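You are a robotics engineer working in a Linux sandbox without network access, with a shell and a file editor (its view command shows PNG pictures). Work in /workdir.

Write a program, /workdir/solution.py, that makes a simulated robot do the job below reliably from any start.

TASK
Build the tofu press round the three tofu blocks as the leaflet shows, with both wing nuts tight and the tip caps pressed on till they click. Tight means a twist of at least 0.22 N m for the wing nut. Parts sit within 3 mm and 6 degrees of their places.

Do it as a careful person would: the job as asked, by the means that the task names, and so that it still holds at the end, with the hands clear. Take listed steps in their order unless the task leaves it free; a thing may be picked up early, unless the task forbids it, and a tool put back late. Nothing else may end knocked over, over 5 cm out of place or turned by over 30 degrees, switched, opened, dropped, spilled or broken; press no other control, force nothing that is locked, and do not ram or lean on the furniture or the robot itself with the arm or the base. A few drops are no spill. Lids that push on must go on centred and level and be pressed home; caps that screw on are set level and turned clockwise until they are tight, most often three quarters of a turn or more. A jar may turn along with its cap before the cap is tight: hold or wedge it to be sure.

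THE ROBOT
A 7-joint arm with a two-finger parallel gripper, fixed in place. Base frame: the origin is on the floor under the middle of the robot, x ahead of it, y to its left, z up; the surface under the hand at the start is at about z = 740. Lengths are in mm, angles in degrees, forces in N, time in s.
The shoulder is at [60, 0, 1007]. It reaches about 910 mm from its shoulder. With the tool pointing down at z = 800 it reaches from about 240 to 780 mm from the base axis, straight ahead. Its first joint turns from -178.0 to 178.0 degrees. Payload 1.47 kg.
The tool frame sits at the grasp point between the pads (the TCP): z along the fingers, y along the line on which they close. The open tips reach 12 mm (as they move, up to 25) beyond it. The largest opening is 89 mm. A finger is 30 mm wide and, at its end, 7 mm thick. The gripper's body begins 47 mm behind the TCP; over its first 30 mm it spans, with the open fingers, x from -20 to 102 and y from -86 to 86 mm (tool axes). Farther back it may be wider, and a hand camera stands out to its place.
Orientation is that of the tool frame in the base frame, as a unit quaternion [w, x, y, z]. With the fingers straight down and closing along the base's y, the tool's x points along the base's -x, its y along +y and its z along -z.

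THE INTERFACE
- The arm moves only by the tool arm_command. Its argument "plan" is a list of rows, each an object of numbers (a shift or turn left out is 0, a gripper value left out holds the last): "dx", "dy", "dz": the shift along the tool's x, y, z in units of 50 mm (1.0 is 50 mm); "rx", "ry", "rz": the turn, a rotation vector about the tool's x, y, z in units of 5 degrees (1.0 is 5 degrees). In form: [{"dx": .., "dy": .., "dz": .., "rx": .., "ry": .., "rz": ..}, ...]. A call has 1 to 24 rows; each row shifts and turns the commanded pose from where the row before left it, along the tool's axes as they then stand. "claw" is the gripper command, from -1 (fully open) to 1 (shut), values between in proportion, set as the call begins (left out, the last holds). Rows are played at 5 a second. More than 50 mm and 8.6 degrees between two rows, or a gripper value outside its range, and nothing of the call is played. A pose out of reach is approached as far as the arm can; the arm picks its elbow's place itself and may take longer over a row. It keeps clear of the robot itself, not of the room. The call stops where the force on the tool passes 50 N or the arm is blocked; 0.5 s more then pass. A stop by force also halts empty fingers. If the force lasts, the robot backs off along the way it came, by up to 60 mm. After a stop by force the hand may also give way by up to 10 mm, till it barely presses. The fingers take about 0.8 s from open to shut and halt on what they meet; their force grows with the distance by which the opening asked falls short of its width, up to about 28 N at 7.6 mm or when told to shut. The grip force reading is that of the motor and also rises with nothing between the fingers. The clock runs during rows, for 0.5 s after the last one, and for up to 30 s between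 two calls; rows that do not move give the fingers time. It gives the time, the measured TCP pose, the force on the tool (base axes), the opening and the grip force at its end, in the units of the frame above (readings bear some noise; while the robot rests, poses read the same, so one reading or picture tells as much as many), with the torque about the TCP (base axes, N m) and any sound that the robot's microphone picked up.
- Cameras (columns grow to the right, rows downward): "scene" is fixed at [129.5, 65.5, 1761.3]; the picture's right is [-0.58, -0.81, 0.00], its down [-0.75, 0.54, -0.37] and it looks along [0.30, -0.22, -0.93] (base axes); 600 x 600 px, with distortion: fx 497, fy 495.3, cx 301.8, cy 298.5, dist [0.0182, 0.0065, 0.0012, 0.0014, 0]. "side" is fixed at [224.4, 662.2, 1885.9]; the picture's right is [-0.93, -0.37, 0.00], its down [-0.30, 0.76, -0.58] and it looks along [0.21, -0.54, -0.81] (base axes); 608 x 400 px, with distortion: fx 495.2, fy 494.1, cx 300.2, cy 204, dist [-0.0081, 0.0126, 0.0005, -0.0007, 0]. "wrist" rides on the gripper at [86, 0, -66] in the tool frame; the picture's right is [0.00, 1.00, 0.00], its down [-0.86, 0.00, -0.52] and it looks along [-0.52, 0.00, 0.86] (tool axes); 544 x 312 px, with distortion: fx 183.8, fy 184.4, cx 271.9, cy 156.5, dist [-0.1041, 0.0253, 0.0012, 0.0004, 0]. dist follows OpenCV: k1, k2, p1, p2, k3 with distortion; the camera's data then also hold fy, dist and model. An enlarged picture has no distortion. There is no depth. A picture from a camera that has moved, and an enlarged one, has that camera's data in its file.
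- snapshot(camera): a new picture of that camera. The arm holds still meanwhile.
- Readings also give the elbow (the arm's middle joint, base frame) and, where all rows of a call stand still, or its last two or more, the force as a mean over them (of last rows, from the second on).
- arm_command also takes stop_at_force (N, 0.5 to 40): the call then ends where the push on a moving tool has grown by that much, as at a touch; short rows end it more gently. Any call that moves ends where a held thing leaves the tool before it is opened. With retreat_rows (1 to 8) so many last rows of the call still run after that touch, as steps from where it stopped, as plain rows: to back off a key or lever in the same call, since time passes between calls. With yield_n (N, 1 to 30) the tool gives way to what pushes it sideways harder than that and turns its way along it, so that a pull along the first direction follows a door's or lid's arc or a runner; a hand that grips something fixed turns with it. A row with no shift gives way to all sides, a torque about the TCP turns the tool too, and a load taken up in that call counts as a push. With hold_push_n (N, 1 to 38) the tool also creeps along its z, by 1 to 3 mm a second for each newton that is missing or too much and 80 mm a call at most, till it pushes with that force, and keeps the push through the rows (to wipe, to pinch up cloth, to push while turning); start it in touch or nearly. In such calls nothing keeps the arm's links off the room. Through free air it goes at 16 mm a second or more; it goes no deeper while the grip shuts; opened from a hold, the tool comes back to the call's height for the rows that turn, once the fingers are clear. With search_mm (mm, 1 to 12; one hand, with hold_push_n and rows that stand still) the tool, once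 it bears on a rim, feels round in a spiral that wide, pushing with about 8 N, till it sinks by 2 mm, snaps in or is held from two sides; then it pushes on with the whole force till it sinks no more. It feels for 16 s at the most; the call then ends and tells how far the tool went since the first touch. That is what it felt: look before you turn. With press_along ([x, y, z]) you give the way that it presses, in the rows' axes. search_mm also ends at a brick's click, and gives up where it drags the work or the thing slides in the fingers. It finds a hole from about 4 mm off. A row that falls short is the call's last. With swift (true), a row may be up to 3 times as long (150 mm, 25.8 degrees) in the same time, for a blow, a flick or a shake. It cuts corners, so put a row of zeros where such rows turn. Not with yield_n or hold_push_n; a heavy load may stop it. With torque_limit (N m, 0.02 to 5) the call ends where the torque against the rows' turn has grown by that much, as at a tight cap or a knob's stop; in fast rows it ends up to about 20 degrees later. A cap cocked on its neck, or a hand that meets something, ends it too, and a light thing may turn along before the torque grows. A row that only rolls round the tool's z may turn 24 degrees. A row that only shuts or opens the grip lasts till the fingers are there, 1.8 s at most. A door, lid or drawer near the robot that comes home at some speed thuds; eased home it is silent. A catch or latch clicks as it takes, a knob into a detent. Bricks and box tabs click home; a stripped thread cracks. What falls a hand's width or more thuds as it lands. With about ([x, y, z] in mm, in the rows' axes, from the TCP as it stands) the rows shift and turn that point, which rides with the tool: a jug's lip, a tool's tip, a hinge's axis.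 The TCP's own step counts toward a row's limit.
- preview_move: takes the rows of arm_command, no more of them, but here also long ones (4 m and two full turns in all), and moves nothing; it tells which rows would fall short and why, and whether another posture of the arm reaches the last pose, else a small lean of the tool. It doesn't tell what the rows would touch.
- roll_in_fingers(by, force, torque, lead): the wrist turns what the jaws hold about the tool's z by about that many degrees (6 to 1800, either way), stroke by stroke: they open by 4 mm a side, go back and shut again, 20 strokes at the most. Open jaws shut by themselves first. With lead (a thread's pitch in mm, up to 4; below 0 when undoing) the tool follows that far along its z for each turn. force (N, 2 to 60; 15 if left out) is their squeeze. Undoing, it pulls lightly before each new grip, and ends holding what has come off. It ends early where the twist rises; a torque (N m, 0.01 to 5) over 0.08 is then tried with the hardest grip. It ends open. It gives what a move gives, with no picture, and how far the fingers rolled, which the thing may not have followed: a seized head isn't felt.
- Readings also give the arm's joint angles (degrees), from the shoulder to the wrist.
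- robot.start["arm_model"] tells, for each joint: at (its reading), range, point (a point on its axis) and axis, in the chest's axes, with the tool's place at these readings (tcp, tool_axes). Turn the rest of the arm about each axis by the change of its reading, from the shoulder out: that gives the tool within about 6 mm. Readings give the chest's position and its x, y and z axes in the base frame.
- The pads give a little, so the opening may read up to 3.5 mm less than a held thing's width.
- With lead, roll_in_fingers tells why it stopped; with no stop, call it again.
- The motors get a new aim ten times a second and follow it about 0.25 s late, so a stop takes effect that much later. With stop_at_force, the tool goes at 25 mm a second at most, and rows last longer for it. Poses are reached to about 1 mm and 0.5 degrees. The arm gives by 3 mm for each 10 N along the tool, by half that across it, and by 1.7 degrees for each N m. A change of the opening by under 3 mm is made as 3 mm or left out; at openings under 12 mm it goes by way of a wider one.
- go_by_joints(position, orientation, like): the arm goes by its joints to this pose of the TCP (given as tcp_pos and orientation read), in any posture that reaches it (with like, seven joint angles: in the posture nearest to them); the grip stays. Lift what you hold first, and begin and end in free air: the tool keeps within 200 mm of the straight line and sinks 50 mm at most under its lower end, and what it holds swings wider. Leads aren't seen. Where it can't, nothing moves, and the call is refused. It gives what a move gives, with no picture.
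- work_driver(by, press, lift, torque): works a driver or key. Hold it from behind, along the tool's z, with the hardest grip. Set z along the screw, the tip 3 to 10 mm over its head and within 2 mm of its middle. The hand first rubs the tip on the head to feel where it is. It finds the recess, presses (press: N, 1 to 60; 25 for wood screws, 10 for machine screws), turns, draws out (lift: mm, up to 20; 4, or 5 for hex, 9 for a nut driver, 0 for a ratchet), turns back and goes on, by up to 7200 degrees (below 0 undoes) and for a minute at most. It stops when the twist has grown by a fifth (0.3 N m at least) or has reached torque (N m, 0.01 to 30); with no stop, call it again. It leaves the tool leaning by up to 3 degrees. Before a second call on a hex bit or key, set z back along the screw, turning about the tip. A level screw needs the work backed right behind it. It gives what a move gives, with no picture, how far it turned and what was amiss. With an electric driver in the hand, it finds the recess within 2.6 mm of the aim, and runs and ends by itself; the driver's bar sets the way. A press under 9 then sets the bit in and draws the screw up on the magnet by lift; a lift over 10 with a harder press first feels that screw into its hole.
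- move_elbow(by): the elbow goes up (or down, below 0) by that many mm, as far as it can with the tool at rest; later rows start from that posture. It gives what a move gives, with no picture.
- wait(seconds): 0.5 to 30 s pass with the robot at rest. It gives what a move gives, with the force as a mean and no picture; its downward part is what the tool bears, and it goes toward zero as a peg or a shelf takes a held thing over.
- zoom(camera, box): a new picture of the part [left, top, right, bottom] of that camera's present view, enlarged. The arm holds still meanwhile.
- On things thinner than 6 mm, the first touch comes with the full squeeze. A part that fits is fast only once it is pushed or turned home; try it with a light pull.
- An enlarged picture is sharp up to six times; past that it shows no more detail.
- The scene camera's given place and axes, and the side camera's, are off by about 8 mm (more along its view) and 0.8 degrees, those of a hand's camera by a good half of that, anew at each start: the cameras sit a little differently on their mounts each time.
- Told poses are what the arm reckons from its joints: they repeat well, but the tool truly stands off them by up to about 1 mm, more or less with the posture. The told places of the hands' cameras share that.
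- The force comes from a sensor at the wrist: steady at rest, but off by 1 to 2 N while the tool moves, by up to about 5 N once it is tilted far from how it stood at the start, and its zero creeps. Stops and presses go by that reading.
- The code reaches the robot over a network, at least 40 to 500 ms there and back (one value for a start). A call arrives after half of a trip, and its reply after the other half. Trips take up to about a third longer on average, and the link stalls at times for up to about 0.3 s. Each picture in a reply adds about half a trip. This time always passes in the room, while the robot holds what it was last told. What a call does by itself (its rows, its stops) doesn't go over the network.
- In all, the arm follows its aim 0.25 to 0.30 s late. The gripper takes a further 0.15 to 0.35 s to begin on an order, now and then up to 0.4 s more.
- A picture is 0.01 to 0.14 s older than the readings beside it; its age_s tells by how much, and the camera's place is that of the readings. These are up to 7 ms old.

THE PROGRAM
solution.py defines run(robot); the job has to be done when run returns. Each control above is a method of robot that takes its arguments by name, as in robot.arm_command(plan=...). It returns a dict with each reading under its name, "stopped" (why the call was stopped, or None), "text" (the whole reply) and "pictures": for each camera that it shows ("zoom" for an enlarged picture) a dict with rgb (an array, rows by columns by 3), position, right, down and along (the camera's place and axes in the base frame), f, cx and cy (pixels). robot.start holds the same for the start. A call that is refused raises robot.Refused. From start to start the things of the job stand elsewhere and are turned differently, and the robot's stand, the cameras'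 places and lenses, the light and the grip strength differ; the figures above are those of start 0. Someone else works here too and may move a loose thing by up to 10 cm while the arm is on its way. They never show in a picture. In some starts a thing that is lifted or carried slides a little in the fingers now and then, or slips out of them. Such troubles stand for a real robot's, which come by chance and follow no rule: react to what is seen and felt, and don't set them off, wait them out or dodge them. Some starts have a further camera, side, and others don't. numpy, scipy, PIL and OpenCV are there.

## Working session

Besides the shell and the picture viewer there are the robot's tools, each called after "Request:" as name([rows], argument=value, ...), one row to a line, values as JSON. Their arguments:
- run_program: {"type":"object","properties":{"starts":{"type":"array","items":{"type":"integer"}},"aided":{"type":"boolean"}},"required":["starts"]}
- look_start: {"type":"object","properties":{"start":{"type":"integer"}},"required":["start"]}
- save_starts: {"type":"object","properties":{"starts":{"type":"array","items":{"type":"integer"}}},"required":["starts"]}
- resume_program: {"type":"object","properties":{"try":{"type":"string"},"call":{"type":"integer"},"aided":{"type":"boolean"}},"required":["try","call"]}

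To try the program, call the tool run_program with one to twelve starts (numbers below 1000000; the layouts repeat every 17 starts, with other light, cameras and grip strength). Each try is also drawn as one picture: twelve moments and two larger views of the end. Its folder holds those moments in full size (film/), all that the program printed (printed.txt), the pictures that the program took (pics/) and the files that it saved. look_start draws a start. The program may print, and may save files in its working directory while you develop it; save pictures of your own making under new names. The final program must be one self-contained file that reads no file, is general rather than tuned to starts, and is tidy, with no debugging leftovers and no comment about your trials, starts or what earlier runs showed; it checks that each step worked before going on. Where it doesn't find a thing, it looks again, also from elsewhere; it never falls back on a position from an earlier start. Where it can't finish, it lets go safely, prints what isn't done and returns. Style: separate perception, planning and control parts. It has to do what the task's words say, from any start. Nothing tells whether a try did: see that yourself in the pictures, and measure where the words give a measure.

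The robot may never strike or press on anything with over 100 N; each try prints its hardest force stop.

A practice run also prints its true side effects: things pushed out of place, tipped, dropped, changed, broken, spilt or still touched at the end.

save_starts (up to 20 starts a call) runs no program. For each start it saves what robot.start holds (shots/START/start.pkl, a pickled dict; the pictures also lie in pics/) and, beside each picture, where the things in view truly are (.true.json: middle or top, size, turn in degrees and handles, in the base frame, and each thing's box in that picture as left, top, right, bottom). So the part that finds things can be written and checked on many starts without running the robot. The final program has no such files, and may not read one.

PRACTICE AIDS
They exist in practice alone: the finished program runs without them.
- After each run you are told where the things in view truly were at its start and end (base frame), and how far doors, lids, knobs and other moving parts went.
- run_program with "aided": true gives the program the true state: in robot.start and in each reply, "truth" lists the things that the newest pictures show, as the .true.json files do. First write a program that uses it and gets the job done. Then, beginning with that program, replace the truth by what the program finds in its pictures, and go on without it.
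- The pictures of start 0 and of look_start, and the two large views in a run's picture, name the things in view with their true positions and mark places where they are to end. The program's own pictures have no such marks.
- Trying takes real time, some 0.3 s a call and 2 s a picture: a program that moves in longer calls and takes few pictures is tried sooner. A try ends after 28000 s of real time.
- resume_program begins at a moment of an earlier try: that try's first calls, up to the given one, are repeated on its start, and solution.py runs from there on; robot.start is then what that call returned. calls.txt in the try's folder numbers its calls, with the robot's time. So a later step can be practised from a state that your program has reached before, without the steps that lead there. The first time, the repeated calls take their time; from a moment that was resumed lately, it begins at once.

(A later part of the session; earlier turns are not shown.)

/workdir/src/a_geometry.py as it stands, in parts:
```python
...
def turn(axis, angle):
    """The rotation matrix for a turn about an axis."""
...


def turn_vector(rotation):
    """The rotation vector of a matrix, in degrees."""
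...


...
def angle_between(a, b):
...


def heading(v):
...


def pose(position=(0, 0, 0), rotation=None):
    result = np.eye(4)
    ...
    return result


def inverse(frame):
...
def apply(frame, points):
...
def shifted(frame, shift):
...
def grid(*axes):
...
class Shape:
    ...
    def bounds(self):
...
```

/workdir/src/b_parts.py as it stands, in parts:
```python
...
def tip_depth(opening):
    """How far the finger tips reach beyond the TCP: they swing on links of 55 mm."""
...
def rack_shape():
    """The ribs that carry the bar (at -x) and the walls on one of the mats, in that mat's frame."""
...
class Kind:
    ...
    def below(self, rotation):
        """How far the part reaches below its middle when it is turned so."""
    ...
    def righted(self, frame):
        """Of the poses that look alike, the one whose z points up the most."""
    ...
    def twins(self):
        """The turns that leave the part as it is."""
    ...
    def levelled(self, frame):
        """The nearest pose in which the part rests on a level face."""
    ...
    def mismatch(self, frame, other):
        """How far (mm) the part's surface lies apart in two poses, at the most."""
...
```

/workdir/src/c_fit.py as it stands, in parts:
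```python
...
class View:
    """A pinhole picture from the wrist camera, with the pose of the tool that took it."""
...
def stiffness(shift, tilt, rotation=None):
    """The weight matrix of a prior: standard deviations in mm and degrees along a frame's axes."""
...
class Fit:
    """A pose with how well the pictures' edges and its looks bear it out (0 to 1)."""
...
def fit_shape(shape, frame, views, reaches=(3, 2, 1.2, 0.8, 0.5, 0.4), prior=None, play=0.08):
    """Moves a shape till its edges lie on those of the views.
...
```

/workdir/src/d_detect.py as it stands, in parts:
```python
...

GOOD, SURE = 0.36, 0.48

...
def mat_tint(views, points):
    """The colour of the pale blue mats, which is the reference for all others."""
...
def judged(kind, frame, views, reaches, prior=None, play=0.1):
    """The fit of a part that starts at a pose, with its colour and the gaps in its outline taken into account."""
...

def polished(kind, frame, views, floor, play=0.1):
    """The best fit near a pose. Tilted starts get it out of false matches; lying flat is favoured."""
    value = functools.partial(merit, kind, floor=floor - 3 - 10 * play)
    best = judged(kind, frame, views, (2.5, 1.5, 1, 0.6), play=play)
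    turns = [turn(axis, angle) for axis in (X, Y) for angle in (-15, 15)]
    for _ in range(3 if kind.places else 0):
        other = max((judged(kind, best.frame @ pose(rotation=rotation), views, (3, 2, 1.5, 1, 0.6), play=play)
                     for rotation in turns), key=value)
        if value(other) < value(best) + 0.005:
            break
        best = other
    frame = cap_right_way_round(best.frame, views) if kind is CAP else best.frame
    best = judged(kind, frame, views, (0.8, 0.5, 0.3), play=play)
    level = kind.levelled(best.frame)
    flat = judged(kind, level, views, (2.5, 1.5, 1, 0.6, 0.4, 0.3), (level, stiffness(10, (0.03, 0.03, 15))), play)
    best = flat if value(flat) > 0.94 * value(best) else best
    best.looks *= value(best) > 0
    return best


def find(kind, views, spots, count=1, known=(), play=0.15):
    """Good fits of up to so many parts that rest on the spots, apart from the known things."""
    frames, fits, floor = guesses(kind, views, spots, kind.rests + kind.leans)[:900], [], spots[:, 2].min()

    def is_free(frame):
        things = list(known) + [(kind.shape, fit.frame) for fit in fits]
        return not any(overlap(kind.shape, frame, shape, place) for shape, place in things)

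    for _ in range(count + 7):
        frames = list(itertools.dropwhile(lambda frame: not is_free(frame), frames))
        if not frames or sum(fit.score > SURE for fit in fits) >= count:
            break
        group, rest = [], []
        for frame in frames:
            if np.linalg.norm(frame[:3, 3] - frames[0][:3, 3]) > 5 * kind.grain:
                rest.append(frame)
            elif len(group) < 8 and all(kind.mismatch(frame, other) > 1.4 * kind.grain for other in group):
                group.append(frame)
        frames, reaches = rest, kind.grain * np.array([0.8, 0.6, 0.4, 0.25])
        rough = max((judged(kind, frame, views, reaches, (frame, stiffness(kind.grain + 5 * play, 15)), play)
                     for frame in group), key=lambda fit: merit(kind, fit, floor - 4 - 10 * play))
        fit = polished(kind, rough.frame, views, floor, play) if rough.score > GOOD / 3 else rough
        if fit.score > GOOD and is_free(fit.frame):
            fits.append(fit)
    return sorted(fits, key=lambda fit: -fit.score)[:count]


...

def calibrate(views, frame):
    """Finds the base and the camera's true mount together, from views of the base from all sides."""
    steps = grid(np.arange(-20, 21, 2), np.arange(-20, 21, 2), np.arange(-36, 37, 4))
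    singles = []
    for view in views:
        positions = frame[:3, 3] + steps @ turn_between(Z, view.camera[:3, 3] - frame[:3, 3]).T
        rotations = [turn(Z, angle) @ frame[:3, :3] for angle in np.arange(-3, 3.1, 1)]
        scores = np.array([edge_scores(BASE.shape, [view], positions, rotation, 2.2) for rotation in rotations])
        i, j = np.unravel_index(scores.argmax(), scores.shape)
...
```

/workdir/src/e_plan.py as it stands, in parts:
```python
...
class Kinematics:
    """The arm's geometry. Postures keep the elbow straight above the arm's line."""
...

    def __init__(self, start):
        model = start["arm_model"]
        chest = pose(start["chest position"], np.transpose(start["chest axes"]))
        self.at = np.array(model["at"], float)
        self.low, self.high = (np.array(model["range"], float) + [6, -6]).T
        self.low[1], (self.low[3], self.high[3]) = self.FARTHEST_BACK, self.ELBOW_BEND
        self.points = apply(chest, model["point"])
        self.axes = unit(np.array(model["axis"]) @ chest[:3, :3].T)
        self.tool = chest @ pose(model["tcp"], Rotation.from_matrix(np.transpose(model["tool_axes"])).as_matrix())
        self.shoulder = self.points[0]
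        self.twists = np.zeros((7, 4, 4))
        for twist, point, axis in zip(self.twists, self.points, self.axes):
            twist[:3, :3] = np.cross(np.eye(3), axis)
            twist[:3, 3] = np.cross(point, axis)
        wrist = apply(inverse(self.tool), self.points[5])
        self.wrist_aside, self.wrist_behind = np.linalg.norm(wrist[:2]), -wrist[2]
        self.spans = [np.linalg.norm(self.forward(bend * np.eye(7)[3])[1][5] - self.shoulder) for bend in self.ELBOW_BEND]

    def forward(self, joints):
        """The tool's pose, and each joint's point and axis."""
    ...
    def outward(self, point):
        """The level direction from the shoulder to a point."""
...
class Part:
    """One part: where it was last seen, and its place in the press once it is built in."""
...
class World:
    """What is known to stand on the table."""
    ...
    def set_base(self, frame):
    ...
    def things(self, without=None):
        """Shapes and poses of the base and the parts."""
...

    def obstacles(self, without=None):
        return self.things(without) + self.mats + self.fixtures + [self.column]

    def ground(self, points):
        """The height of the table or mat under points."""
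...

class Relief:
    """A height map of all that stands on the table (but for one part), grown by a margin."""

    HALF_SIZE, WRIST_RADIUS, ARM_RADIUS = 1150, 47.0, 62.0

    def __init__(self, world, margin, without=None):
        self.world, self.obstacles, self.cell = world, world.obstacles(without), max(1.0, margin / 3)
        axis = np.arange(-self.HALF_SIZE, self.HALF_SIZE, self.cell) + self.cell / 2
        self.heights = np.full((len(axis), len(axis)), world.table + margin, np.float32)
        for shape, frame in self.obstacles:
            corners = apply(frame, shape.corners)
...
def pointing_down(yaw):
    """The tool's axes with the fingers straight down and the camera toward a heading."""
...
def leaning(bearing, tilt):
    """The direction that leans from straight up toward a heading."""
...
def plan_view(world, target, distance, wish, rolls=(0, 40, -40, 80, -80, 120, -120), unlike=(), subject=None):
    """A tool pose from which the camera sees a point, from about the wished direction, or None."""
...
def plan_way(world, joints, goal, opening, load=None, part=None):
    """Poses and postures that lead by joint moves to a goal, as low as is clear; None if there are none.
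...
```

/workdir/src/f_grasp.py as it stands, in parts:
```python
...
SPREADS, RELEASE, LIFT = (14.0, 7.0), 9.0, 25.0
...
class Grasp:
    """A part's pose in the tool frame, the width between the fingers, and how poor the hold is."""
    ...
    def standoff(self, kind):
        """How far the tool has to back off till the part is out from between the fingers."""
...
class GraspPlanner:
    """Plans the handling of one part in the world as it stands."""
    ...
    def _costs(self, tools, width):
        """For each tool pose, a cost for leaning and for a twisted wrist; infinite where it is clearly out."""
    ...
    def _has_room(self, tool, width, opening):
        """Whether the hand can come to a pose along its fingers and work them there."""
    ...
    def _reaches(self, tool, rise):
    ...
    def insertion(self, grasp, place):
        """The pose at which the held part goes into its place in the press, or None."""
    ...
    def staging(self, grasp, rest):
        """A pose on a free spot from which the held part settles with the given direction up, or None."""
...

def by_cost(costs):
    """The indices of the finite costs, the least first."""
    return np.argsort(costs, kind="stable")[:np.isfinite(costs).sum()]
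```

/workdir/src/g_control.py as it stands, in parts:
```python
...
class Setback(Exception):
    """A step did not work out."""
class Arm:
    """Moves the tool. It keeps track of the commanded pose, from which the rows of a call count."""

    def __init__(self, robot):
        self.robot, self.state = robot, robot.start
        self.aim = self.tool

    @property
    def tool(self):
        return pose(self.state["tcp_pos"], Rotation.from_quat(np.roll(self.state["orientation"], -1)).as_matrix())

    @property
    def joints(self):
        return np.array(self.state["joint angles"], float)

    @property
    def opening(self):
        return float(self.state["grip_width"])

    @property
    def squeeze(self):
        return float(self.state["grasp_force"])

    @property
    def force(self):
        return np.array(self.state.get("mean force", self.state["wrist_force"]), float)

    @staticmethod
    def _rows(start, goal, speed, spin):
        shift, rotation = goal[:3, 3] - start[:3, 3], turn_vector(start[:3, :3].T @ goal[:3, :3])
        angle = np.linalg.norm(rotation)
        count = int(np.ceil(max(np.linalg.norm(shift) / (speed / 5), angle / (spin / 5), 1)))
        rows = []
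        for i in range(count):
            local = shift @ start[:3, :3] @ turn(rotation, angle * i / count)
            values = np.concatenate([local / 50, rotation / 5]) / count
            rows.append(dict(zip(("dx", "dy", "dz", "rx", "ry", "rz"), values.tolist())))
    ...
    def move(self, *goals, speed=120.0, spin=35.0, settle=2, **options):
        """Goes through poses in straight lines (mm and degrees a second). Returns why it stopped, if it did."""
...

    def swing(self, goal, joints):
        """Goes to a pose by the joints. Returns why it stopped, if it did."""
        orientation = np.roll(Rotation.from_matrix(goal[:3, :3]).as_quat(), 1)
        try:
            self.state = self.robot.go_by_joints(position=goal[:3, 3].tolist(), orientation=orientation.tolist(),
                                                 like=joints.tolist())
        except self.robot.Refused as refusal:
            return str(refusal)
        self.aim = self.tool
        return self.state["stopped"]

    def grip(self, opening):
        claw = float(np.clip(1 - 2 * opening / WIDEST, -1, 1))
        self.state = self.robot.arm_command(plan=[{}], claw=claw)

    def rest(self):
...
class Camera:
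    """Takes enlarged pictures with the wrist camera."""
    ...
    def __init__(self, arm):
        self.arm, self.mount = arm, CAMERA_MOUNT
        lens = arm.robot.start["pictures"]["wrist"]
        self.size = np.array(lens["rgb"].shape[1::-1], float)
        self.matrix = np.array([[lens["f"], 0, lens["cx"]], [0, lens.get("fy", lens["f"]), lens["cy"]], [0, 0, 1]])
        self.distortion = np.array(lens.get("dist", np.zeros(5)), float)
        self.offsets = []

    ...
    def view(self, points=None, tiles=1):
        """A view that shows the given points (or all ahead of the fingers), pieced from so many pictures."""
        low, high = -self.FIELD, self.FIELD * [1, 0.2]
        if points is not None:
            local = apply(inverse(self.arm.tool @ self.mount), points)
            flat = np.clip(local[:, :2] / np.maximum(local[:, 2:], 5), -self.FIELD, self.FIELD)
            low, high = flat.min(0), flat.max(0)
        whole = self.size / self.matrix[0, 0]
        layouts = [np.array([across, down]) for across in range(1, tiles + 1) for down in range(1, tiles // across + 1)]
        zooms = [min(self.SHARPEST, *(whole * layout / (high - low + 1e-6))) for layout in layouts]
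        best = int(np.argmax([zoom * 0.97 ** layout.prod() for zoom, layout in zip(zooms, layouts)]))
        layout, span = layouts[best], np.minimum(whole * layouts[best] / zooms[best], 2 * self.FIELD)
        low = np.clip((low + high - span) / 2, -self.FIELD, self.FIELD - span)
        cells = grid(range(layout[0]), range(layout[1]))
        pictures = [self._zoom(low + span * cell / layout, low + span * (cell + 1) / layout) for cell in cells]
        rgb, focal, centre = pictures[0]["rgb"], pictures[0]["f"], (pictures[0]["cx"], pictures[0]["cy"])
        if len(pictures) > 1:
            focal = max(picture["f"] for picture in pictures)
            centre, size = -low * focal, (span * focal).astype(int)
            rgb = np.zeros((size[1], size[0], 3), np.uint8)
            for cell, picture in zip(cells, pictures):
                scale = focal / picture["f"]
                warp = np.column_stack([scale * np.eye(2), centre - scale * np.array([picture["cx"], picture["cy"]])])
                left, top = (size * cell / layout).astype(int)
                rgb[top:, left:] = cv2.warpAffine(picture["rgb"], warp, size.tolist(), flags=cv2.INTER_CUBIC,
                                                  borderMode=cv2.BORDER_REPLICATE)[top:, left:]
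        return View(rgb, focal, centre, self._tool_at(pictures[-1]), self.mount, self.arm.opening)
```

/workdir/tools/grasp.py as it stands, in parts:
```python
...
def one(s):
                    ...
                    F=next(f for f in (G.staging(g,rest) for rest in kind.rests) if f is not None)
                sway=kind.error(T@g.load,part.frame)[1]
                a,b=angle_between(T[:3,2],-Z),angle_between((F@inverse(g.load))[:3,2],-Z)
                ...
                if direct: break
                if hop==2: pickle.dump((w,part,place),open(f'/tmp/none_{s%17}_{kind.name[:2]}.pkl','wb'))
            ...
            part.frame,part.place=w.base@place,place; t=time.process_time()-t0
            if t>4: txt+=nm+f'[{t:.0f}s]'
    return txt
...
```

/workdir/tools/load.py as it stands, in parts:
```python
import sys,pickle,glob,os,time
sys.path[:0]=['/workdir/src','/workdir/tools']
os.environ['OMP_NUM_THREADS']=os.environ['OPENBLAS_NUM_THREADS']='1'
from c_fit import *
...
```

```bash
cd /workdir
python3 - <<'E'
p='src/g_control.py'; s=open(p).read()
s=s.replace('''        self.arm, self.mount = arm, CAMERA_MOUNT
''','''        self.arm, self.mount, self.tint = arm, CAMERA_MOUNT, np.zeros(3)
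''').replace("self.mount, self.arm.opening)","self.mount, self.arm.opening, self.tint)")
a=s.index('    def swing('); b=s.index('    def grip(')
s=s[:a]+'''    def settle_at(self, goal, tolerance=0.25):
        """Goes to a pose exactly. The joints stick over short ways, so each new try takes a run-up."""
        target = goal
        for attempt in range(4):
            run_up = shifted(target, turn(Z, 100 * attempt) @ [2, 0, 3])
            self.move(run_up, target, speed=40)
            error = apply(goal - self.tool, grid((-30, 30), (-30, 30), [40]))
            if np.abs(error[:, :2]).max() < tolerance:
                return

    def travel(self, world, goal, part=None, load=None):
        """Goes to a pose by a clear way; the load is the pose in the tool frame of a part that is carried."""
        way = plan_way(world, self.joints, goal, self.opening, load, part)
        if way is None:
            raise Setback("there is no clear way")
        for tool, joints in way:
            orientation = np.roll(Rotation.from_matrix(tool[:3, :3]).as_quat(), 1)
            try:
                self.state = self.robot.go_by_joints(position=tool[:3, 3].tolist(), orientation=orientation.tolist(),
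                                                     like=joints.tolist())
                self.aim = self.tool
            except self.robot.Refused:
                between = [world.kinematics.forward(posture)[0] for posture in np.linspace(self.joints, joints, 9)[1:-1]]
                self.move(*between, tool)
            if self.state["stopped"] or gap(self.tool, tool)[0] > 10:
                raise Setback(self.state["stopped"] or "the arm fell short")

'''+s[b:]
s=s.replace('''    @staticmethod
    def _rows''','''    @property
    def twist(self):
        return float(np.array(self.state["torque"]) @ -self.tool[:3, 2])

    def heard(self, sound):
        return sound in self.state["text"].lower()

    @staticmethod
    def _rows''')
open(p,'w').write(s)

p='src/d_detect.py'; s=open(p).read()
s=s.replace("def find(kind, views, spots, count=1, known=(), play=0.15):","def find(kind, views, spots, count=1, known=(), play=0.15, least=GOOD):")
s=s.replace("if rough.score > GOOD / 3 else rough","if rough.score > least / 3 else rough").replace("if fit.score > GOOD and is_free","if fit.score > least and is_free")
s=s.replace("GOOD, SURE = 0.36, 0.48","FAIR, GOOD, SURE = 0.23, 0.36, 0.48")
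s+='''

def fit_in_hand(kind, load, view):
    """The pose of a held part in the tool frame: as expected, unless the picture shows that it has slid."""
    tool = view.tool

    def fit_from(start, reaches, shift, tilt):
        return fit_shape(kind.shape, tool @ start, [view], reaches, (tool @ start, stiffness(shift, tilt, tool[:3, :3])))

    def slid_from(x, z, pitch):
        pivot = pose((0, 0, tip_depth(view.opening) - 5))
        start = pivot @ pose((x, 0, z), turn(Y, pitch)) @ inverse(pivot) @ load
        return fit_from(start, (3, 2.5, 2, 1.5, 1, 0.6, 0.4), (2, 0.3, 2), (0.1, 5, 0.1 + 2 * kind.on_post))

    kept = fit_from(load, (1.2, 0.8, 0.5, 0.4), (0.1, 0.3, 0.01), (0.03, 0.1, 0.05 + 2 * kind.on_post))
    slid = max((slid_from(0, z, 0) for z in (0, 4)), key=lambda fit: fit.edges)
    if max(kept.edges, slid.edges) < SURE:
        slid = max((slid_from(*start) for start in grid((-6, 0, 6), (0, 5, 10), (-20, -8, 0, 8, 20))), key=lambda fit: fit.edges)
    best = slid if slid.edges > kept.edges + 0.05 else kept
    return Fit(inverse(tool) @ best.frame, best.edges)
'''
open(p,'w').write(s)

p='src/e_plan.py'; s=open(p).read()
s=s.replace('''    def obstacles(self, without=None):''','''    def loose(self, kind):
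        return [part for part in self.parts if part.kind is kind and part.place is None]

    def missing(self, kind):
        return len(kind.places) - sum(part.kind is kind for part in self.parts)

    def obstacles(self, without=None):''')
s=s.replace('''

class Relief:''','''
    def rested(self, kind, frame):
        """A measured pose, set exactly on the ground if it lies flat there."""
        drop = frame[2, 3] - kind.below(frame) - self.ground(frame[:3, 3])
        return shifted(frame, -drop * Z) if gap(kind.levelled(frame), frame)[1] < 0.5 and abs(drop) < 2.5 else frame

    def spots(self, centre, radius, step, heights=(0,)):
        """Points in a circle, at some heights above the table, where things may stand."""
        axis = np.arange(-radius, radius + 1, step)
        points = grid(axis, axis, heights)
        points = points[np.linalg.norm(points[:, :2], axis=1) <= radius] + [centre[0], centre[1], self.table]
        return points[np.linalg.norm((points - self.kinematics.shoulder)[:, :2], axis=1) > 160]


class Relief:''')
open(p,'w').write(s)

p='src/f_grasp.py'; s=open(p).read()
s=s.replace('''

def by_cost(''','''
    def wrench(self):
        """A tool pose that has the wings of a nut between the fingers, and how far it can turn clockwise from there."""
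        frame, width = self.part.frame, self.kind.holds[0].width
        position = frame[:3, 3] + (tip_depth(width) - 4) * Z
        bearing = heading(self.world.kinematics.outward(position))
        for last in bearing - np.array([90, 120, 60, 150, 30]):
            angle = (heading(frame[:3, 0]) + 90 - last - 10) % 180 + 10
            tools = [pose(position, pointing_down(yaw)) for yaw in np.linspace(last, last + max(angle, 180), 13)]
            if all(self._has_room(tool, width, width + 14) for tool in tools) and all(map(self.relief.reaches, tools[::6])):
                return pose(position, pointing_down(last + angle)), angle
        return None

    def push(self):
        """A tool pose that has the shut fingers' tips on top of the part, or None."""
        frame = self.part.frame
        top = frame[:3, 3] + (self.kind.shape.bounds[1, 2] + tip_depth(0)) * Z
        tools = np.array([pose(top, pointing_down(heading(self.world.base[:3, 0]) + yaw)) for yaw in range(0, 360, 30)])
        return next((tools[i] for i in by_cost(self._costs(tools, 0))
                     if self._has_room(tools[i], 0, 0) and self._reaches(tools[i], LIFT)), None)


def by_cost(''')
open(p,'w').write(s)
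E
cat > src/h_search.py <<'E'
from g_control import *  # BUILD-DROP

# ======================================================================================
# The job: looking for things
# ======================================================================================


def drum(centre, radius, heights):
    return np.array([centre + turn(Z, angle) @ [radius, 0, height] for angle in range(0, 360, 30) for height in heights])


class Scout:
    """Takes the wrist camera round and keeps the world up to date."""

    OVERVIEW_HEIGHT, SCAN_RADIUS = 470.0, 230.0

    def __init__(self, arm, world):
        self.arm, self.world, self.camera = arm, world, Camera(arm)

    def _bearing(self, point):
        return heading(self.world.kinematics.outward(point))

    def _view_from(self, tool, points, tiles):
        """A list with the view from a pose; it is empty if the hand can't get there."""
        try:
            if tool is None:
                return []
            self.arm.travel(self.world, tool)
        except Setback:
            return []
        if self.arm.opening < WIDEST - 5:
            self.arm.grip(WIDEST)
        self.arm.rest()
        view = self.camera.view(points, tiles)
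        view.screens += [(shape, frame) for shape, frame in self.world.fixtures if shape is LEAFLET.shape]
        return [view]

    def _views_round(self, target, distance, directions, points, tiles, subject=None):
        views = []
        for direction in directions:
            used = [view.camera[:3, 3] - target for view in views]
            views += self._view_from(plan_view(self.world, target, distance, direction, unlike=used, subject=subject),
                                     points, tiles)
        return views

    def _overview(self, bearing, aside=0):
        reach, pitch = (400, 27) if aside else (460, 45)
        position = self.world.kinematics.shoulder * [1, 1, 0] + turn(Z, bearing + aside) @ [reach, 0, self.world.table]
        tool = pose(position + self.OVERVIEW_HEIGHT * Z, pointing_down(bearing + aside / 2) @ turn(Y, pitch))
        return self._view_from(tool, None, 4)

    def _table(self, step, heights=(0,), radius=950):
        return self.world.spots(self.world.kinematics.shoulder, radius, step, heights)

    def _spot_base(self, bearing):
        """Looks in one direction after another till the base is in view."""
        for aside in (0, 35, -35, 70, -70, 105, -105):
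            for view in self._overview(bearing + aside):
                view.tint = mat_tint([view], self._table(10))
                for fit in find(BASE, [view], self._table(BASE.grain), play=3, least=FAIR):
                    eye = view.camera[:3, 3]
                    position = eye + (fit.frame[:3, 3] - eye) * (self.world.table - eye[2]) / (fit.frame[2, 3] - eye[2])
                    yield pose(position, turn(Z, heading(fit.frame[:3, 0])))

    def survey(self, bearing):
        """Finds the base, the camera's true mount, the mats, the leaflet and the parts."""
        world, camera = self.world, self.camera
        for world.base in self._spot_base(bearing):
            middle = world.base[:3, 3] + 50 * Z
            bearing = self._bearing(middle)
            overviews = [view for aside in (-28, 0, 28) for view in self._overview(bearing, aside)]
            outline, views = np.vstack([drum(middle, 150, [-45]), drum(middle, 115, [100])]), []
            for side, roll in ((-90, -150), (180, -75), (-90, 0), (90, 0), (180, 75), (90, 150)):
                views += self._view_from(plan_view(world, middle, 370, leaning(bearing + side, 31), (roll, 0.7 * roll)),
                                         outline, 2)
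            fit, mount = calibrate(views + overviews, world.base)
            if fit.edges > FAIR:
                break
        else:
            raise Setback("the base of the press was not found")
        world.base, world.table = fit.frame, fit.frame[2, 3] - 0.4
        camera.mount, camera.tint = mount, mat_tint(overviews, self._table(10))
        for view in overviews:
            view.tint = camera.tint
        self._find_furniture(overviews)
        for _, frame in sorted(world.mats, key=lambda mat: gap(mat[1], self.arm.tool)[0]):
            self._find_rack(frame, self.scan(frame[:3, 3], LEAFLET_ORDER))
        self._collect(LEAFLET_ORDER, overviews, world.kinematics.shoulder, 950, (0, MAT_THICKNESS))

    def _find_furniture(self, overviews):
        world = self.world
        for fit in find(LEAFLET, [overviews[len(overviews) // 2]], self._table(LEAFLET.grain, radius=1100), play=2):
            world.fixtures.append((LEAFLET.shape, judged(LEAFLET, fit.frame, overviews, (6, 4, 2, 1)).frame))
        for view in overviews:
            view.screens += world.fixtures
        for fit in find(MAT, overviews, self._table(MAT.grain), 2, least=FAIR):
            position = (*fit.frame[:2, 3], world.table + MAT_THICKNESS / 2)
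            world.mats.append((MAT.shape, pose(position, turn(Z, heading(fit.frame[:3, 0])))))

    def _find_rack(self, mat, views):
        rack = rack_shape()
        fit = max((fit_shape(rack, mat @ twin, views, (3, 2, 1, 0.6), (mat @ twin, stiffness(1, 0.1))) for twin in MAT.twins()),
                  key=lambda fit: fit.edges)
        if fit.edges > 0.15:
            self.world.fixtures.append((rack, fit.frame))

    def _collect(self, kinds, views, centre, radius, heights):
        """Adds to the world the parts that the views show and that it still lacks."""
        world = self.world
        for least, kind in itertools.product([GOOD], sorted(kinds, key=lambda kind: -kind.radius)):
            if world.missing(kind):
                spots = world.spots(centre, radius, kind.grain, heights + (MAT_THICKNESS + 8,) * (kind is BAR))
                for fit in find(kind, views, spots, world.missing(kind), world.things() + world.fixtures[:1], least=least):
                    world.parts.append(Part(kind, world.rested(kind, fit.frame)))

    def scan(self, centre, kinds, heights=(0, MAT_THICKNESS), turned=0):
        """Looks over a patch of the table from three sides."""
        target = np.append(centre[:2], self.world.table + MAT_THICKNESS)
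        sides = [leaning(self._bearing(target) + side + turned, 21) for side in (90, 180, -90)]
        views = self._views_round(target, 470, sides, drum(target, self.SCAN_RADIUS, (0, 30)), 4)
        if views:
            self._collect(kinds, views, target, self.SCAN_RADIUS, heights)
        return views

    def search(self, kind, near):
        """Looks for a missing part: round a point first, then farther and farther from it."""
        world, lacking = self.world, self.world.missing(kind)
        patches = self._table(260, radius=800)
        patches = patches[np.argsort(np.linalg.norm(patches - near, axis=1) + np.linalg.norm(patches - world.base[:3, 3], axis=1))]
        for i, centre in enumerate([near, near] + list(patches[:10])):
            self.scan(centre, [kind], (0, MAT_THICKNESS) if i != 1 else (0, 10, 18, 27, 45, 70, 78, 100, 112), 45 * (i % 2))
            if world.missing(kind) < lacking:
                return
        raise Setback(f"the {kind.name} was not found")

    def _close_views(self, part, turned=0):
        kind, frame = part.kind, part.frame
        bearing, tilt = heading(frame[:3, 0]) + 50, 24
        if kind.round:
            bearing, tilt = (heading(frame[:3, 2]), 34) if abs(frame[2, 2]) < 0.5 else (self._bearing(frame[:3, 3]) + 90, 24)
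        points = drum(frame[:3, 3], kind.radius + 12, (-kind.radius / 3, kind.radius / 3))
        sides = [leaning(bearing + side + turned, tilt) for side in (0, 180)]
        views = self._views_round(frame[:3, 3], 165 + kind.radius, sides, points, 1, part)
        for view in views:
            view.screens += self._near(part)
        return views

    def _near(self, part):
        return [(shape, frame) for shape, frame in self.world.things(part) if gap(frame, part.frame)[0] < 170]

    def inspect(self, part):
        """Measures a loose part from close by. Returns the views, or None if it is not there."""
        for turned in (0, 80):
            views = self._close_views(part, turned)
            if views:
                fit = polished(part.kind, part.frame, views, self.world.table)
                if fit.score < SURE:
                    spots = self.world.spots(part.frame[:3, 3], 20, part.kind.grain, (0, MAT_THICKNESS))
                    fit = max([fit] + find(part.kind, views, spots, 1, self._near(part)), key=lambda fit: fit.score)
                if fit.score > GOOD:
                    part.frame = self.world.rested(part.kind, fit.frame)
                    return views
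                if fit.score < FAIR / 2:
                    break
        return None

    def glance(self, part, views):
        """A last look from where the hand stands. Returns the part's pose, or None if it is no longer there."""
        kind = part.kind
        view = self.camera.view(apply(part.frame, kind.shape.corners * 1.2))
        view.screens += self._near(part)
        alone = judged(kind, part.frame, [view], (1.5, 1, 0.6), (part.frame, stiffness(0.2, 0.3)))
        if alone.edges < FAIR or kind.mismatch(alone.frame, part.frame) > 3:
            return None
        return self.world.rested(kind, fit_shape(kind.shape, part.frame, views + [view], (0.8, 0.5, 0.4),
                                                 (part.frame, stiffness(1, (0.03, 0.03, 1)))).frame)

    def held(self, part, load):
        """Where a held part sits in the hand."""
        view = self.camera.view(apply(self.arm.tool @ load, part.kind.shape.corners * (1 + 12 / part.kind.radius)),
                                1 + 2 * (part.kind.radius > 50))
        return fit_in_hand(part.kind, load, view)

    def check_base(self, part=None, load=None):
        """Measures the base anew from where the hand stands. Returns whether it is still about where it was."""
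        world = self.world
        view = self.camera.view(apply(world.base, BASE.shape.skin), 4)
        view.screens += [(other.kind.shape, other.frame) for other in world.parts if other.place is not None]
        view.screens += [(part.kind.shape, view.tool @ load)] if part else []
        fit = fit_shape(BASE.shape, world.base, [view], (2.5, 1.5, 1, 0.6, 0.4),
                        (world.base, stiffness((1, 1, 0.01), (0.002, 0.002, 0.3))))
        if fit.edges > FAIR:
            world.set_base(pose((*fit.frame[:2, 3], world.base[2, 3]), turn(Z, heading(fit.frame[:3, 0]))))
        return fit.edges > FAIR

    def examine(self, part):
        """Measures a part that has been put in its place or above it."""
        kind, views = part.kind, self._close_views(part)
        starts = [shifted(part.frame, height * Z) @ pose(rotation=turn(Z, angle))
                  for height in np.arange(0, max(kind.slides) + 9, 3) for angle in ((0, -20, 20) if kind is NUT else (0,))]
        return max((judged(kind, start, views, (2, 1.5, 1, 0.6, 0.4), (start, stiffness(0.5, (0.5, 0.5, 5)))) for start in starts),
                   key=lambda fit: fit.edges)
E
cat > src/i_job.py <<'E'
from h_search import *  # BUILD-DROP

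# ======================================================================================
# The job: building the press
# ======================================================================================

TABLE_HEIGHT = 740.0
TIGHT = 0.30


class Builder:
    """Puts one part after another into the press."""

    def __init__(self, robot):
        self.arm = Arm(robot)
        self.world = World(Kinematics(robot.start), TABLE_HEIGHT)
        self.scout = Scout(self.arm, self.world)

    def fetch(self, kind):
        """A loose part of a kind, freshly measured."""
        world, near = self.world, self.world.base[:3, 3]
        for _ in range(6):
            if not world.loose(kind):
                self.scout.search(kind, near)
            part = min(world.loose(kind), key=lambda part: np.linalg.norm(part.frame[:3, 3] - world.kinematics.shoulder))
            views = self.scout.inspect(part)
            if views:
                return part, views
            world.parts.remove(part)
            near = part.frame[:3, 3]
            self.scout.search(kind, near)
        raise Setback(f"the {kind.name} was not found")

    def close_on(self, part, width):
        arm = self.arm
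        if part.kind is not TOFU:
            arm.grip(0)
            return width - 4.5 < arm.opening < width + 3
        arm.grip(width - 2.3)
        return arm.squeeze > 1

    def pick(self, part, views, place):
        arm, world = self.arm, self.world
        plan = GraspPlanner(world, part).pick(place)
        if plan is None:
            raise Setback(f"the {part.kind.name} is out of the hand's reach")
        tool, grasp, opening = plan
        before = tool @ pose(-grasp.standoff(part.kind) * Z)
        arm.grip(opening)
        arm.travel(world, before)
        arm.rest()
        frame = self.scout.glance(part, views)
        if frame is None:
            raise Setback(f"the {part.kind.name} has moved")
        tool, part.frame = shifted(tool, frame[:3, 3] - part.frame[:3, 3]), frame
        arm.move(tool @ pose(-6 * Z), speed=25, settle=0, stop_at_force=5) or arm.move(tool, speed=10, stop_at_force=5)
        if gap(arm.tool, tool)[0] > 2.5 or not self.close_on(part, grasp.width):
            arm.grip(opening)
            arm.move(before)
            raise Setback(f"the fingers missed the {part.kind.name}")
        load = shifted(grasp.load, (inverse(arm.tool) @ tool)[:3, 3] * [1, 0, 1])
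        if arm.move(shifted(tool, LIFT * Z), speed=50):
            raise Setback(arm.state["stopped"])
        return self.regard(part, Grasp(load, grasp.width))

    def regard(self, part, grasp):
        fit = self.scout.held(part, grasp.load)
        return Grasp(fit.frame, grasp.width) if fit.edges > FAIR else grasp

    def let_go(self, part, grasp):
        arm = self.arm
        part.frame = arm.tool @ grasp.load
        arm.grip(grasp.width + RELEASE - 1)
        arm.move(arm.aim @ pose(-max(grasp.standoff(part.kind), 35) * Z), speed=60)

    def stage(self, part, grasp, planner):
        arm, kind = self.arm, part.kind
        frame = next((frame for frame in (planner.staging(grasp, rest) for rest in kind.rests) if frame is not None), None)
        if frame is None:
            raise Setback(f"there is no room to set down the {kind.name}")
        tool = frame @ inverse(grasp.load)
        arm.travel(self.world, shifted(tool, LIFT * Z), part, grasp.load)
        arm.move(shifted(tool, 5 * Z), speed=25, settle=0, stop_at_force=3) or arm.move(tool, speed=5, stop_at_force=3)
        self.let_go(part, grasp)
        level = kind.levelled(part.frame)
        level[2, 3] = self.world.ground(level[:3, 3]) + kind.below(level)
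        part.frame = kind.righted(level)

    def insert(self, part, grasp, frame, place):
        arm, world, kind = self.arm, self.world, part.kind
        seat = inverse(world.base) @ frame
        height = kind.entry + 2 - (seat[2, 3] - place[2, 3])
        arm.travel(world, shifted(frame, height * Z) @ inverse(grasp.load), part, grasp.load)
        for attempt in range(5):
            arm.rest()
            grasp = self.regard(part, grasp)
            self.scout.check_base(part, grasp.load)
            tool = world.base @ seat @ inverse(grasp.load)
            tool = shifted(tool, turn(Z, 120 * attempt) @ X * 0.6 * (attempt > 1))
            arm.settle_at(shifted(tool, height * Z))
            arm.move(tool, speed=8, stop_at_force=4)
            height = arm.tool[2, 3] - tool[2, 3]
            if height < (9 if kind is CAP else 1.8):
                return grasp
            height += 5
            arm.move(shifted(arm.aim, 5 * Z), speed=25)
        raise Setback(f"the {kind.name} does not go in")

    def tighten(self, part):
        arm, world, width = self.arm, self.world, NUT.holds[0].width
        tool, angle = GraspPlanner(world, part).wrench()
        arm.grip(width + 10)
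        arm.travel(world, shifted(tool, 30 * Z))
        arm.move(tool, speed=25, stop_at_force=5)
        for _ in range(20):
            arm.grip(0)
            start = arm.aim
            steps = [start @ pose((0, 0, 1.25 * a / 360), turn(Z, a)) for a in (angle / 2, angle)]
            if arm.move(*steps, spin=60, torque_limit=0.12):
                arm.move(arm.aim @ pose(rotation=turn(Z, 60)), spin=15, torque_limit=0.2)
                break
            arm.grip(width + 10)
            arm.move(*[steps[-1] @ pose(rotation=turn(Z, -a)) for a in (90, 180)], spin=115)
            angle = 180
        arm.grip(width + 10)
        arm.move(shifted(arm.aim, 40 * Z))

    def press(self, part):
        arm = self.arm
        tool = GraspPlanner(self.world, part).push()
        arm.grip(0)
        arm.travel(self.world, shifted(tool, 15 * Z))
        arm.move(shifted(tool, -5 * Z), speed=8, stop_at_force=4)
        arm.move(arm.aim, settle=15, hold_push_n=38)
        arm.move(shifted(tool, 30 * Z))

    def build_in(self, kind, place):
        world = self.world
        for _ in range(5):
            part, views = self.fetch(kind)
            grasp = self.pick(part, views, place)
            planner = GraspPlanner(world, part, margin=0)
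            frame = planner.insertion(grasp, place)
            if frame is None:
                self.stage(part, grasp, planner)
                continue
            grasp = self.insert(part, grasp, frame, place)
            self.let_go(part, grasp)
            part.place, part.frame[:3, 3] = place, (world.base @ place)[:3, 3]
            part.frame = self.scout.examine(part).frame
            if kind is NUT:
                self.tighten(part)
            if kind is CAP:
                self.press(part)
                part.frame = self.scout.examine(part).frame
            return


def run(robot):
    builder = Builder(robot)
    scene = robot.start["pictures"]["scene"]
    aim = scene["position"] + scene["along"] * (TABLE_HEIGHT - scene["position"][2]) / scene["along"][2]
    builder.scout.survey(heading(builder.world.kinematics.outward(aim)))
    for kind in LEAFLET_ORDER:
        for place in kind.places:
            builder.build_in(kind, place)
E
cat > tools/dev.py <<'E'
"""Development hooks: log every robot call and key step to log.txt, keep views and checkpoints."""
import os
os.environ['OMP_NUM_THREADS']=os.environ['OPENBLAS_NUM_THREADS']='1'
import sys,pickle,time,traceback
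sys.path.insert(0,'/workdir/src')
import i_job,h_search,g_control,d_detect
from i_job import *
cv2.setNumThreads(1)
np.set_printoptions(suppress=True,linewidth=200,precision=2)
KINDS={k.name:k for k in LEAFLET_ORDER+(BASE,MAT,LEAFLET)}
F=None; N=[0]; B=[None]; VIEWS=[]
def log(*a): print(*a,file=F,flush=True)
def P(f): return f"({f[0,3]:.1f} {f[1,3]:.1f} {f[2,3]:.1f} y{heading(f[:3,0]):.1f} t{angle_between(f[:3,2],Z*np.sign(f[2,2]+1e-9)):.1f}{'v' if f[2,2]<0 else ''})"
def D(a,b): d=inverse(a)@b; return f"d{d[:3,3]} r{turn_vector(d)}"
def nm(shape): return next((n for n,k in KINDS.items() if k.shape is shape),None)
def pack(v): return (cv2.imencode('.png',v.rgb)[1],v.focal,v.centre,v.tool,v.mount,v.opening,v.tint,[(nm(s),f) for s,f in v.screens[1:]])
def unpack(t):
    v=View(cv2.imdecode(t[0],1),*t[1:7]); v.screens+=[(KINDS[n].shape,f) for n,f in t[7] if n]; return v
def state():
    w=B[0].world; c=B[0].scout.camera
    return dict(table=w.table,base=w.base,mats=[f for _,f in w.mats],fix=[(nm(s),f) for s,f in w.fixtures],parts=[(p.kind.name,p.frame.copy(),p.place) for p in w.parts],mount=c.mount,tint=c.tint,offsets=c.offsets)
def restore(w,s):
    w.table,w.base=s['table'],s['base']; w.mats=[(MAT.shape,f) for f in s['mats']]; w.fixtures=[(KINDS[n].shape if n else rack_shape(),f) for n,f in s['fix']]
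    w.parts=[Part(KINDS[n],f,None if p is None else next(q for q in KINDS[n].places if gap(p,q)[0]<8)) for n,f,p in s['parts']]
def record(tag,**k):
    with open('rec.pkl','ab') as f: pickle.dump(dict(tag=tag,call=N[0],views=[pack(v) for v in VIEWS],**k),f)
    VIEWS.clear()
def records(d):
    with open(d+'/rec.pkl','rb') as f:
        while True:
            try: yield pickle.load(f)
            except (EOFError,pickle.UnpicklingError): return
class Spy:
    def __init__(s,r): s.r=r; s.start=r.start; s.Refused=r.Refused
    def __getattr__(s,n):
        def call(**k):
            N[0]+=1
            try: l=getattr(s.r,n)(**k)
            except s.r.Refused as e: log(f'  #{N[0]} {n} REFUSED',str(e)[:150],np.round(k.get('like',0))); raise
            if n!='zoom':
                o={a:round(b,2) for a,b in k.items() if isinstance(b,(int,float)) and a!='seconds'}
                snd=[f'{a}={b}' for a,b in l.items() if 'sound' in a or 'hear' in a]
                log(f"  #{N[0]} {n[:3]}{len(k.get('plan',''))or''} {o or ''} t{l['clock']:.0f} {l['tcp_pos']} F{l.get('mean force',l['wrist_force'])} T{l['torque'][2]} w{l['grip_width']} g{l['grasp_force']} {'STOP '+l['stopped'][:130] if l['stopped'] else ''} {snd or ''}".replace(', ',','))
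            return l
        return call
def hook(cls,name,after,before=lambda *a,**k:None):
    f=getattr(cls,name)
    def g(*a,**k):
        t=time.process_time(); b=before(*a,**k); r=f(*a,**k); after(r,b,time.process_time()-t,*a,**k); return r
    setattr(cls,name,g)
def install():
    hook(h_search,'find',lambda r,b,t,kind,*a,**k: (r or t>2) and log(f' find {kind.name}',*[f'{P(f.frame)}{f.score:.2f}' for f in r],f'{t:.0f}s'))
    hook(h_search,'calibrate',lambda r,b,t,*a: log(f' calib {r[0].edges:.2f}',P(r[0].frame),D(CAMERA_MOUNT,r[1])))
    hook(h_search,'polished',lambda r,b,t,kind,f,*a: log(f' inspect {kind.name} {r.score:.2f}',P(r.frame),f'moved {kind.mismatch(f,r.frame):.1f}'))
    hook(Scout,'scan',lambda r,b,t,s,c,kinds,*a,**k: (log(f' scan {c[:2]} {t:.0f}s'),record('scan',centre=c,state=b)),lambda *a,**k:state())
    hook(Scout,'inspect',lambda r,b,t,s,p: record('inspect',kind=p.kind.name,before=b,frame=p.frame,state=state()),lambda s,p:p.frame)
    hook(Scout,'glance',lambda r,b,t,s,p,v: (log(' glance',None if r is None else D(p.frame,r)),record('glance',kind=p.kind.name,frame=p.frame)))
    hook(Scout,'held',lambda r,b,t,s,p,l: (log(f' held {p.kind.name} {r.edges:.2f} d{r.frame[:3,3]-l[:3,3]} r{turn_vector(r.frame@inverse(l))} {t:.1f}s'),record('held',kind=p.kind.name,load=l,frame=r.frame)))
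    hook(Scout,'check_base',lambda r,b,t,s,*a: (log(f' base {r}',D(b,s.world.base)),record('base',before=b,frame=s.world.base)),lambda s,*a:s.world.base)
    hook(Scout,'examine',lambda r,b,t,s,p: (log(f' examine {p.kind.name} {r.edges:.2f} {r.looks:.2f} d{(inverse(s.world.base)@r.frame)[:3,3]-p.place[:3,3]} a{p.kind.error(r.frame,s.world.base@p.place)[1]:.1f}'),record('examine',kind=p.kind.name,before=b,frame=r.frame,place=p.place,state=state())),lambda s,p:p.frame)
    hook(GraspPlanner,'pick',lambda r,b,t,s,pl: log(f' plan {s.kind.name}',r and f"{P(r[0])} load{r[1].load[:3,3]} w{r[1].width} open{r[2]:.0f}",f'{t:.1f}s'))
    hook(Builder,'build_in',lambda *a,**k:None,lambda s,kind,place: (log(f'== {kind.name} {place[:2,3]} call {N[0]} cpu {time.process_time():.0f}'),record('step',kind=kind.name,state=state())))
    hook(Builder,'__init__',lambda r,b,t,s,*a: B.__setitem__(0,s))
    hook(Arm,'settle_at',lambda r,b,t,s,g,*a,**k: log(' settle',D(g,s.tool)))
    def init(s,*a): Exception.__init__(s,*a); log(' SETBACK',*a)
    Setback.__init__=init
def main(robot,body=None):
    global F
    F=open('log.txt','w'); install(); t0=time.time()
    try: (body or i_job.run)(Spy(robot))
    except Exception: log(traceback.format_exc()); print(traceback.format_exc()[-300:])
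    print('real',round(time.time()-t0),'cpu',round(time.process_time()),'calls',N[0])
E
cat > solution.py <<'E'
import sys; sys.path.insert(0,'/workdir/tools')
import dev
def run(robot): dev.main(robot)
E
python3 -c "import solution"; df -h /workdir | tail -1
```

```text
/dev/vda        252G  2.5G   79G   3% /
```

Request:
run_program(starts=[18])

```text
start 18: the program ran to its end; ended at 192 s after 134 calls; force stops 0; side effects: none; picture: runs/014_start18/film.png
truly, at the start (base frame, mm): tofu press base middle [490.0, 409.0, 815.0], turned 143.0 degrees; drain plate middle [580.0, 209.0, 755.0], turned -136.0 degrees; tofu block middle [677.0, 301.0, 771.0], turned 82.0 degrees; tofu block middle [768.0, 280.0, 761.0], turned -143.0 degrees; tofu block middle [704.0, 228.0, 771.0], turned 150.0 degrees; long wall middle [248.0, 640.0, 780.0], turned -37.0 degrees; short wall middle [177.0, 544.0, 780.0], turned -37.0 degrees; long wall middle [284.0, 688.0, 780.0], turned -37.0 degrees; short wall middle [213.0, 592.0, 780.0], turned -37.0 degrees; press block middle [730.0, 81.0, 766.0], turned 81.0 degrees; cross bar middle [201.0, 432.0, 761.0], turned 159.0 degrees; nylon washer middle [467.0, 100.0, 754.0], turned 170.0 degrees; nylon washer middle [532.0, 76.0, 754.0], turned -125.0 degrees; wing nut middle [682.0, 11.0, 760.0], turned 126.0 degrees; tip cap middle [649.0, -35.0, 758.0], turned -94.0 degrees; wing nut middle [569.0, 103.0, 760.0], turned 115.0 degrees
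truly, at the end (base frame, mm): tofu press base middle [490.0, 409.0, 815.0], turned 143.0 degrees; drain plate middle [490.0, 410.0, 761.0], turned 143.0 degrees; tofu block middle [677.0, 301.0, 771.0], turned 82.0 degrees; tofu block middle [768.0, 280.0, 761.0], turned -143.0 degrees; tofu block middle [633.0, 181.0, 771.0], turned 149.0 degrees; long wall middle [248.0, 640.0, 780.0], turned -37.0 degrees; short wall middle [177.0, 544.0, 780.0], turned -37.0 degrees; long wall middle [284.0, 688.0, 780.0], turned -37.0 degrees; short wall middle [213.0, 592.0, 780.0], turned -37.0 degrees; press block middle [730.0, 81.0, 766.0], turned 81.0 degrees; cross bar middle [201.0, 432.0, 761.0], turned 159.0 degrees; nylon washer middle [467.0, 100.0, 754.0], turned 170.0 degrees; nylon washer middle [532.0, 76.0, 754.0], turned -125.0 degrees; wing nut middle [682.0, 11.0, 760.0], turned 126.0 degrees; tip cap middle [649.0, -35.0, 758.0], turned -94.0 degrees; wing nut middle [569.0, 103.0, 760.0], turned 115.0 degrees

                                               ~^^^^^^^^
  File "/workdir/src/i_job.py", line 141, in build_in
    grasp = self.pick(part, views, place)
  File "/workdir/src/i_job.py", line 54, in pick
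    raise Setback(f"the {part.kind.name} has moved")
g_control.Setback: the tofu block has moved

real 203 cpu 64 calls 134
```

```bash
cd /workdir && grep -v ' wai \| go_ ' runs/014_start18/log.txt | cut -c1-200 | head -70; grep -c REFUSED runs/014_start18/log.txt; head -3 runs/014_start18/calls.txt
```

```text
 find base (492.8 416.1 733.7 y142.9 t0.0)0.45 6s
 calib 0.62 (490.3 409.1 741.1 y143.0 t0.0) d[ 2.6   2.59 -8.3 ] r[-0.09  0.13 -0.07]
 find leaflet (668.9 564.7 874.2 y50.2 t60.0)0.76 2s
 find mat (214.7 595.0 747.9 y53.4 t1.8)0.51 (645.5 135.6 746.1 y45.0 t0.0)0.48 2s
 find cross bar (200.9 431.2 762.3 y158.5 t7.1)0.65 2s
 find long wall (249.3 639.8 780.1 y143.4 t0.0)0.60 (285.1 688.1 779.9 y143.5 t0.0)0.55 8s
 find press block 3s
 find short wall (177.5 543.5 780.1 y143.5 t0.0)0.58 (213.4 591.7 780.0 y143.6 t0.0)0.56 6s
 find tofu block 5s
 find wing nut 4s
 find nylon washer 2s
 find tip cap 3s
 scan [214.73 594.97] 36s
 find press block (731.1 80.6 766.8 y81.0 t0.0)0.64 2s
 find drain plate (580.4 209.0 755.5 y43.8 t0.0)0.79 1s
 find tofu block (704.3 228.0 771.2 y150.2 t0.0)0.67 (768.3 279.8 761.3 y-143.3 t0.0)0.64 (677.5 300.2 771.2 y81.7 t0.0)0.64 4s
 find wing nut (682.3 10.4 760.3 y125.7 t0.0)0.66 (569.6 102.0 760.0 y114.8 t0.0)0.63 3s
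 find nylon washer (466.7 99.5 754.3 y-17.9 t0.0)0.63 (532.9 75.1 754.3 y-14.2 t0.0)0.61 2s
 find tip cap (641.2 -62.0 748.2 y34.1 t90.0)0.56 (649.5 -36.2 758.8 y-12.4 t0.0)0.56 2s
 scan [645.47 135.63] 13s
== drain plate [0. 0.] call 84 cpu 62
 inspect drain plate 0.78 (580.4 209.3 755.7 y43.8 t0.0) moved 0.3
 plan drain plate (560.2 189.9 773.8 y43.8 t0.0v) load[28.    0.   18.08] w56 open70 0.3s
  #91 arm1 {'claw': -0.58} t138 [520.5,132.3,874.6] F[0.15,-0.17,0.43] T0.03 w70.1 g0.1  
 glance d[0.09 0.15 0.01] r[0.   0.01 0.02]
  #95 arm3 {'stop_at_force': 5} t142 [559.6,189.5,780.7] F[0.1,-0.4,0.4] T-0.01 w70.1 g0.0  
  #96 arm6 {'stop_at_force': 5} t144 [560.0,190.6,773.7] F[0.0,-0.32,0.37] T0.0 w70.1 g0.1  
  #97 arm1 {'claw': 1.0} t146 [560.0,190.6,773.8] F[-0.04,-0.32,0.48] T-0.01 w55.9 g19.8  
  #98 arm5  t148 [560.1,189.9,798.6] F[-0.06,-0.36,-0.2] T-0.01 w55.9 g19.6  
 held drain plate 0.74 d[0.36 0.27 0.  ] r[ 0.01 -0.15 -0.1 ] 0.1s
 held drain plate 0.81 d[ 0.11  0.02 -0.  ] r[ 0.01 -0.14 -0.07] 0.1s
 base True d[0.37 0.29 0.  ] r[ 0.   -0.   -0.03]
  #111 arm4  t159 [467.4,426.7,795.7] F[0.06,-0.33,-0.03] T-0.01 w55.9 g19.8  
  #112 arm4  t160 [467.4,426.1,794.8] F[0.01,-0.2,-0.11] T0.0 w55.9 g19.8  
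  #113 arm4  t162 [467.4,426.1,795.1] F[-0.02,-0.11,-0.18] T-0.01 w55.9 g19.6  
  #114 arm4  t163 [467.7,426.9,795.7] F[0.07,-0.39,-0.15] T0.0 w55.9 g20.2  
 settle d[-0.03 -0.47 -0.66] r[-0.09 -0.24 -0.28]
  #115 arm12 {'stop_at_force': 4} t167 [467.6,426.9,780.2] F[0.01,-0.16,0.1] T0.0 w55.9 g20.4  
  #116 arm1 {'claw': -0.44} t168 [467.7,426.9,780.2] F[-0.04,-0.17,0.45] T-0.01 w64.3 g0.1  
  #117 arm5  t170 [467.4,426.3,815.5] F[-0.18,-0.31,0.48] T0.0 w64.3 g0.0  
  #119 arm1 {'claw': -1.0} t173 [483.2,418.0,915.8] F[-0.04,-0.25,0.37] T-0.02 w88.3 g0.0  
 examine drain plate 0.84 0.95 d[ 0.22 -1.23  0.28] a0.2
== tofu block [0. 0.] call 124 cpu 64
 inspect tofu block 0.63 (704.2 228.4 771.6 y150.2 t0.0) moved 0.4
 plan tofu block (702.3 229.5 784.2 y-29.8 t10.0v) load[ 0.    0.   12.69] w50 open64 0.4s
  #131 arm1 {'claw': -0.44} t189 [662.8,218.0,897.8] F[0.08,-0.2,0.39] T0.0 w64.3 g0.0  
 glance None
 SETBACK the tofu block has moved
Traceback (most recent call last):
  File "/workdir/tools/dev.py", line 70, in main
    try: (body or i_job.run)(Spy(robot))
         ~~~~~~~~~~~~~~~~~~~^^^^^^^^^^^^
  File "/workdir/src/i_job.py", line 166, in run
    builder.build_in(kind, place)
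    ~~~~~~~~~~~~~~~~^^^^^^^^^^^^^
  File "/workdir/tools/dev.py", line 49, in g
    t=time.process_time(); b=before(*a,**k); r=f(*a,**k); after(r,b,time.process_time()-t,*a,**k); return r
                                               ~^^^^^^^^
  File "/workdir/src/i_job.py", line 141, in build_in
    grasp = self.pick(part, views, place)
  File "/workdir/src/i_job.py", line 54, in pick
    raise Setback(f"the {part.kind.name} has moved")
g_control.Setback: the tofu block has moved

0
1 3.5 s go_by_joints
2 4.7 s wait
3 4.9 s zoom
```

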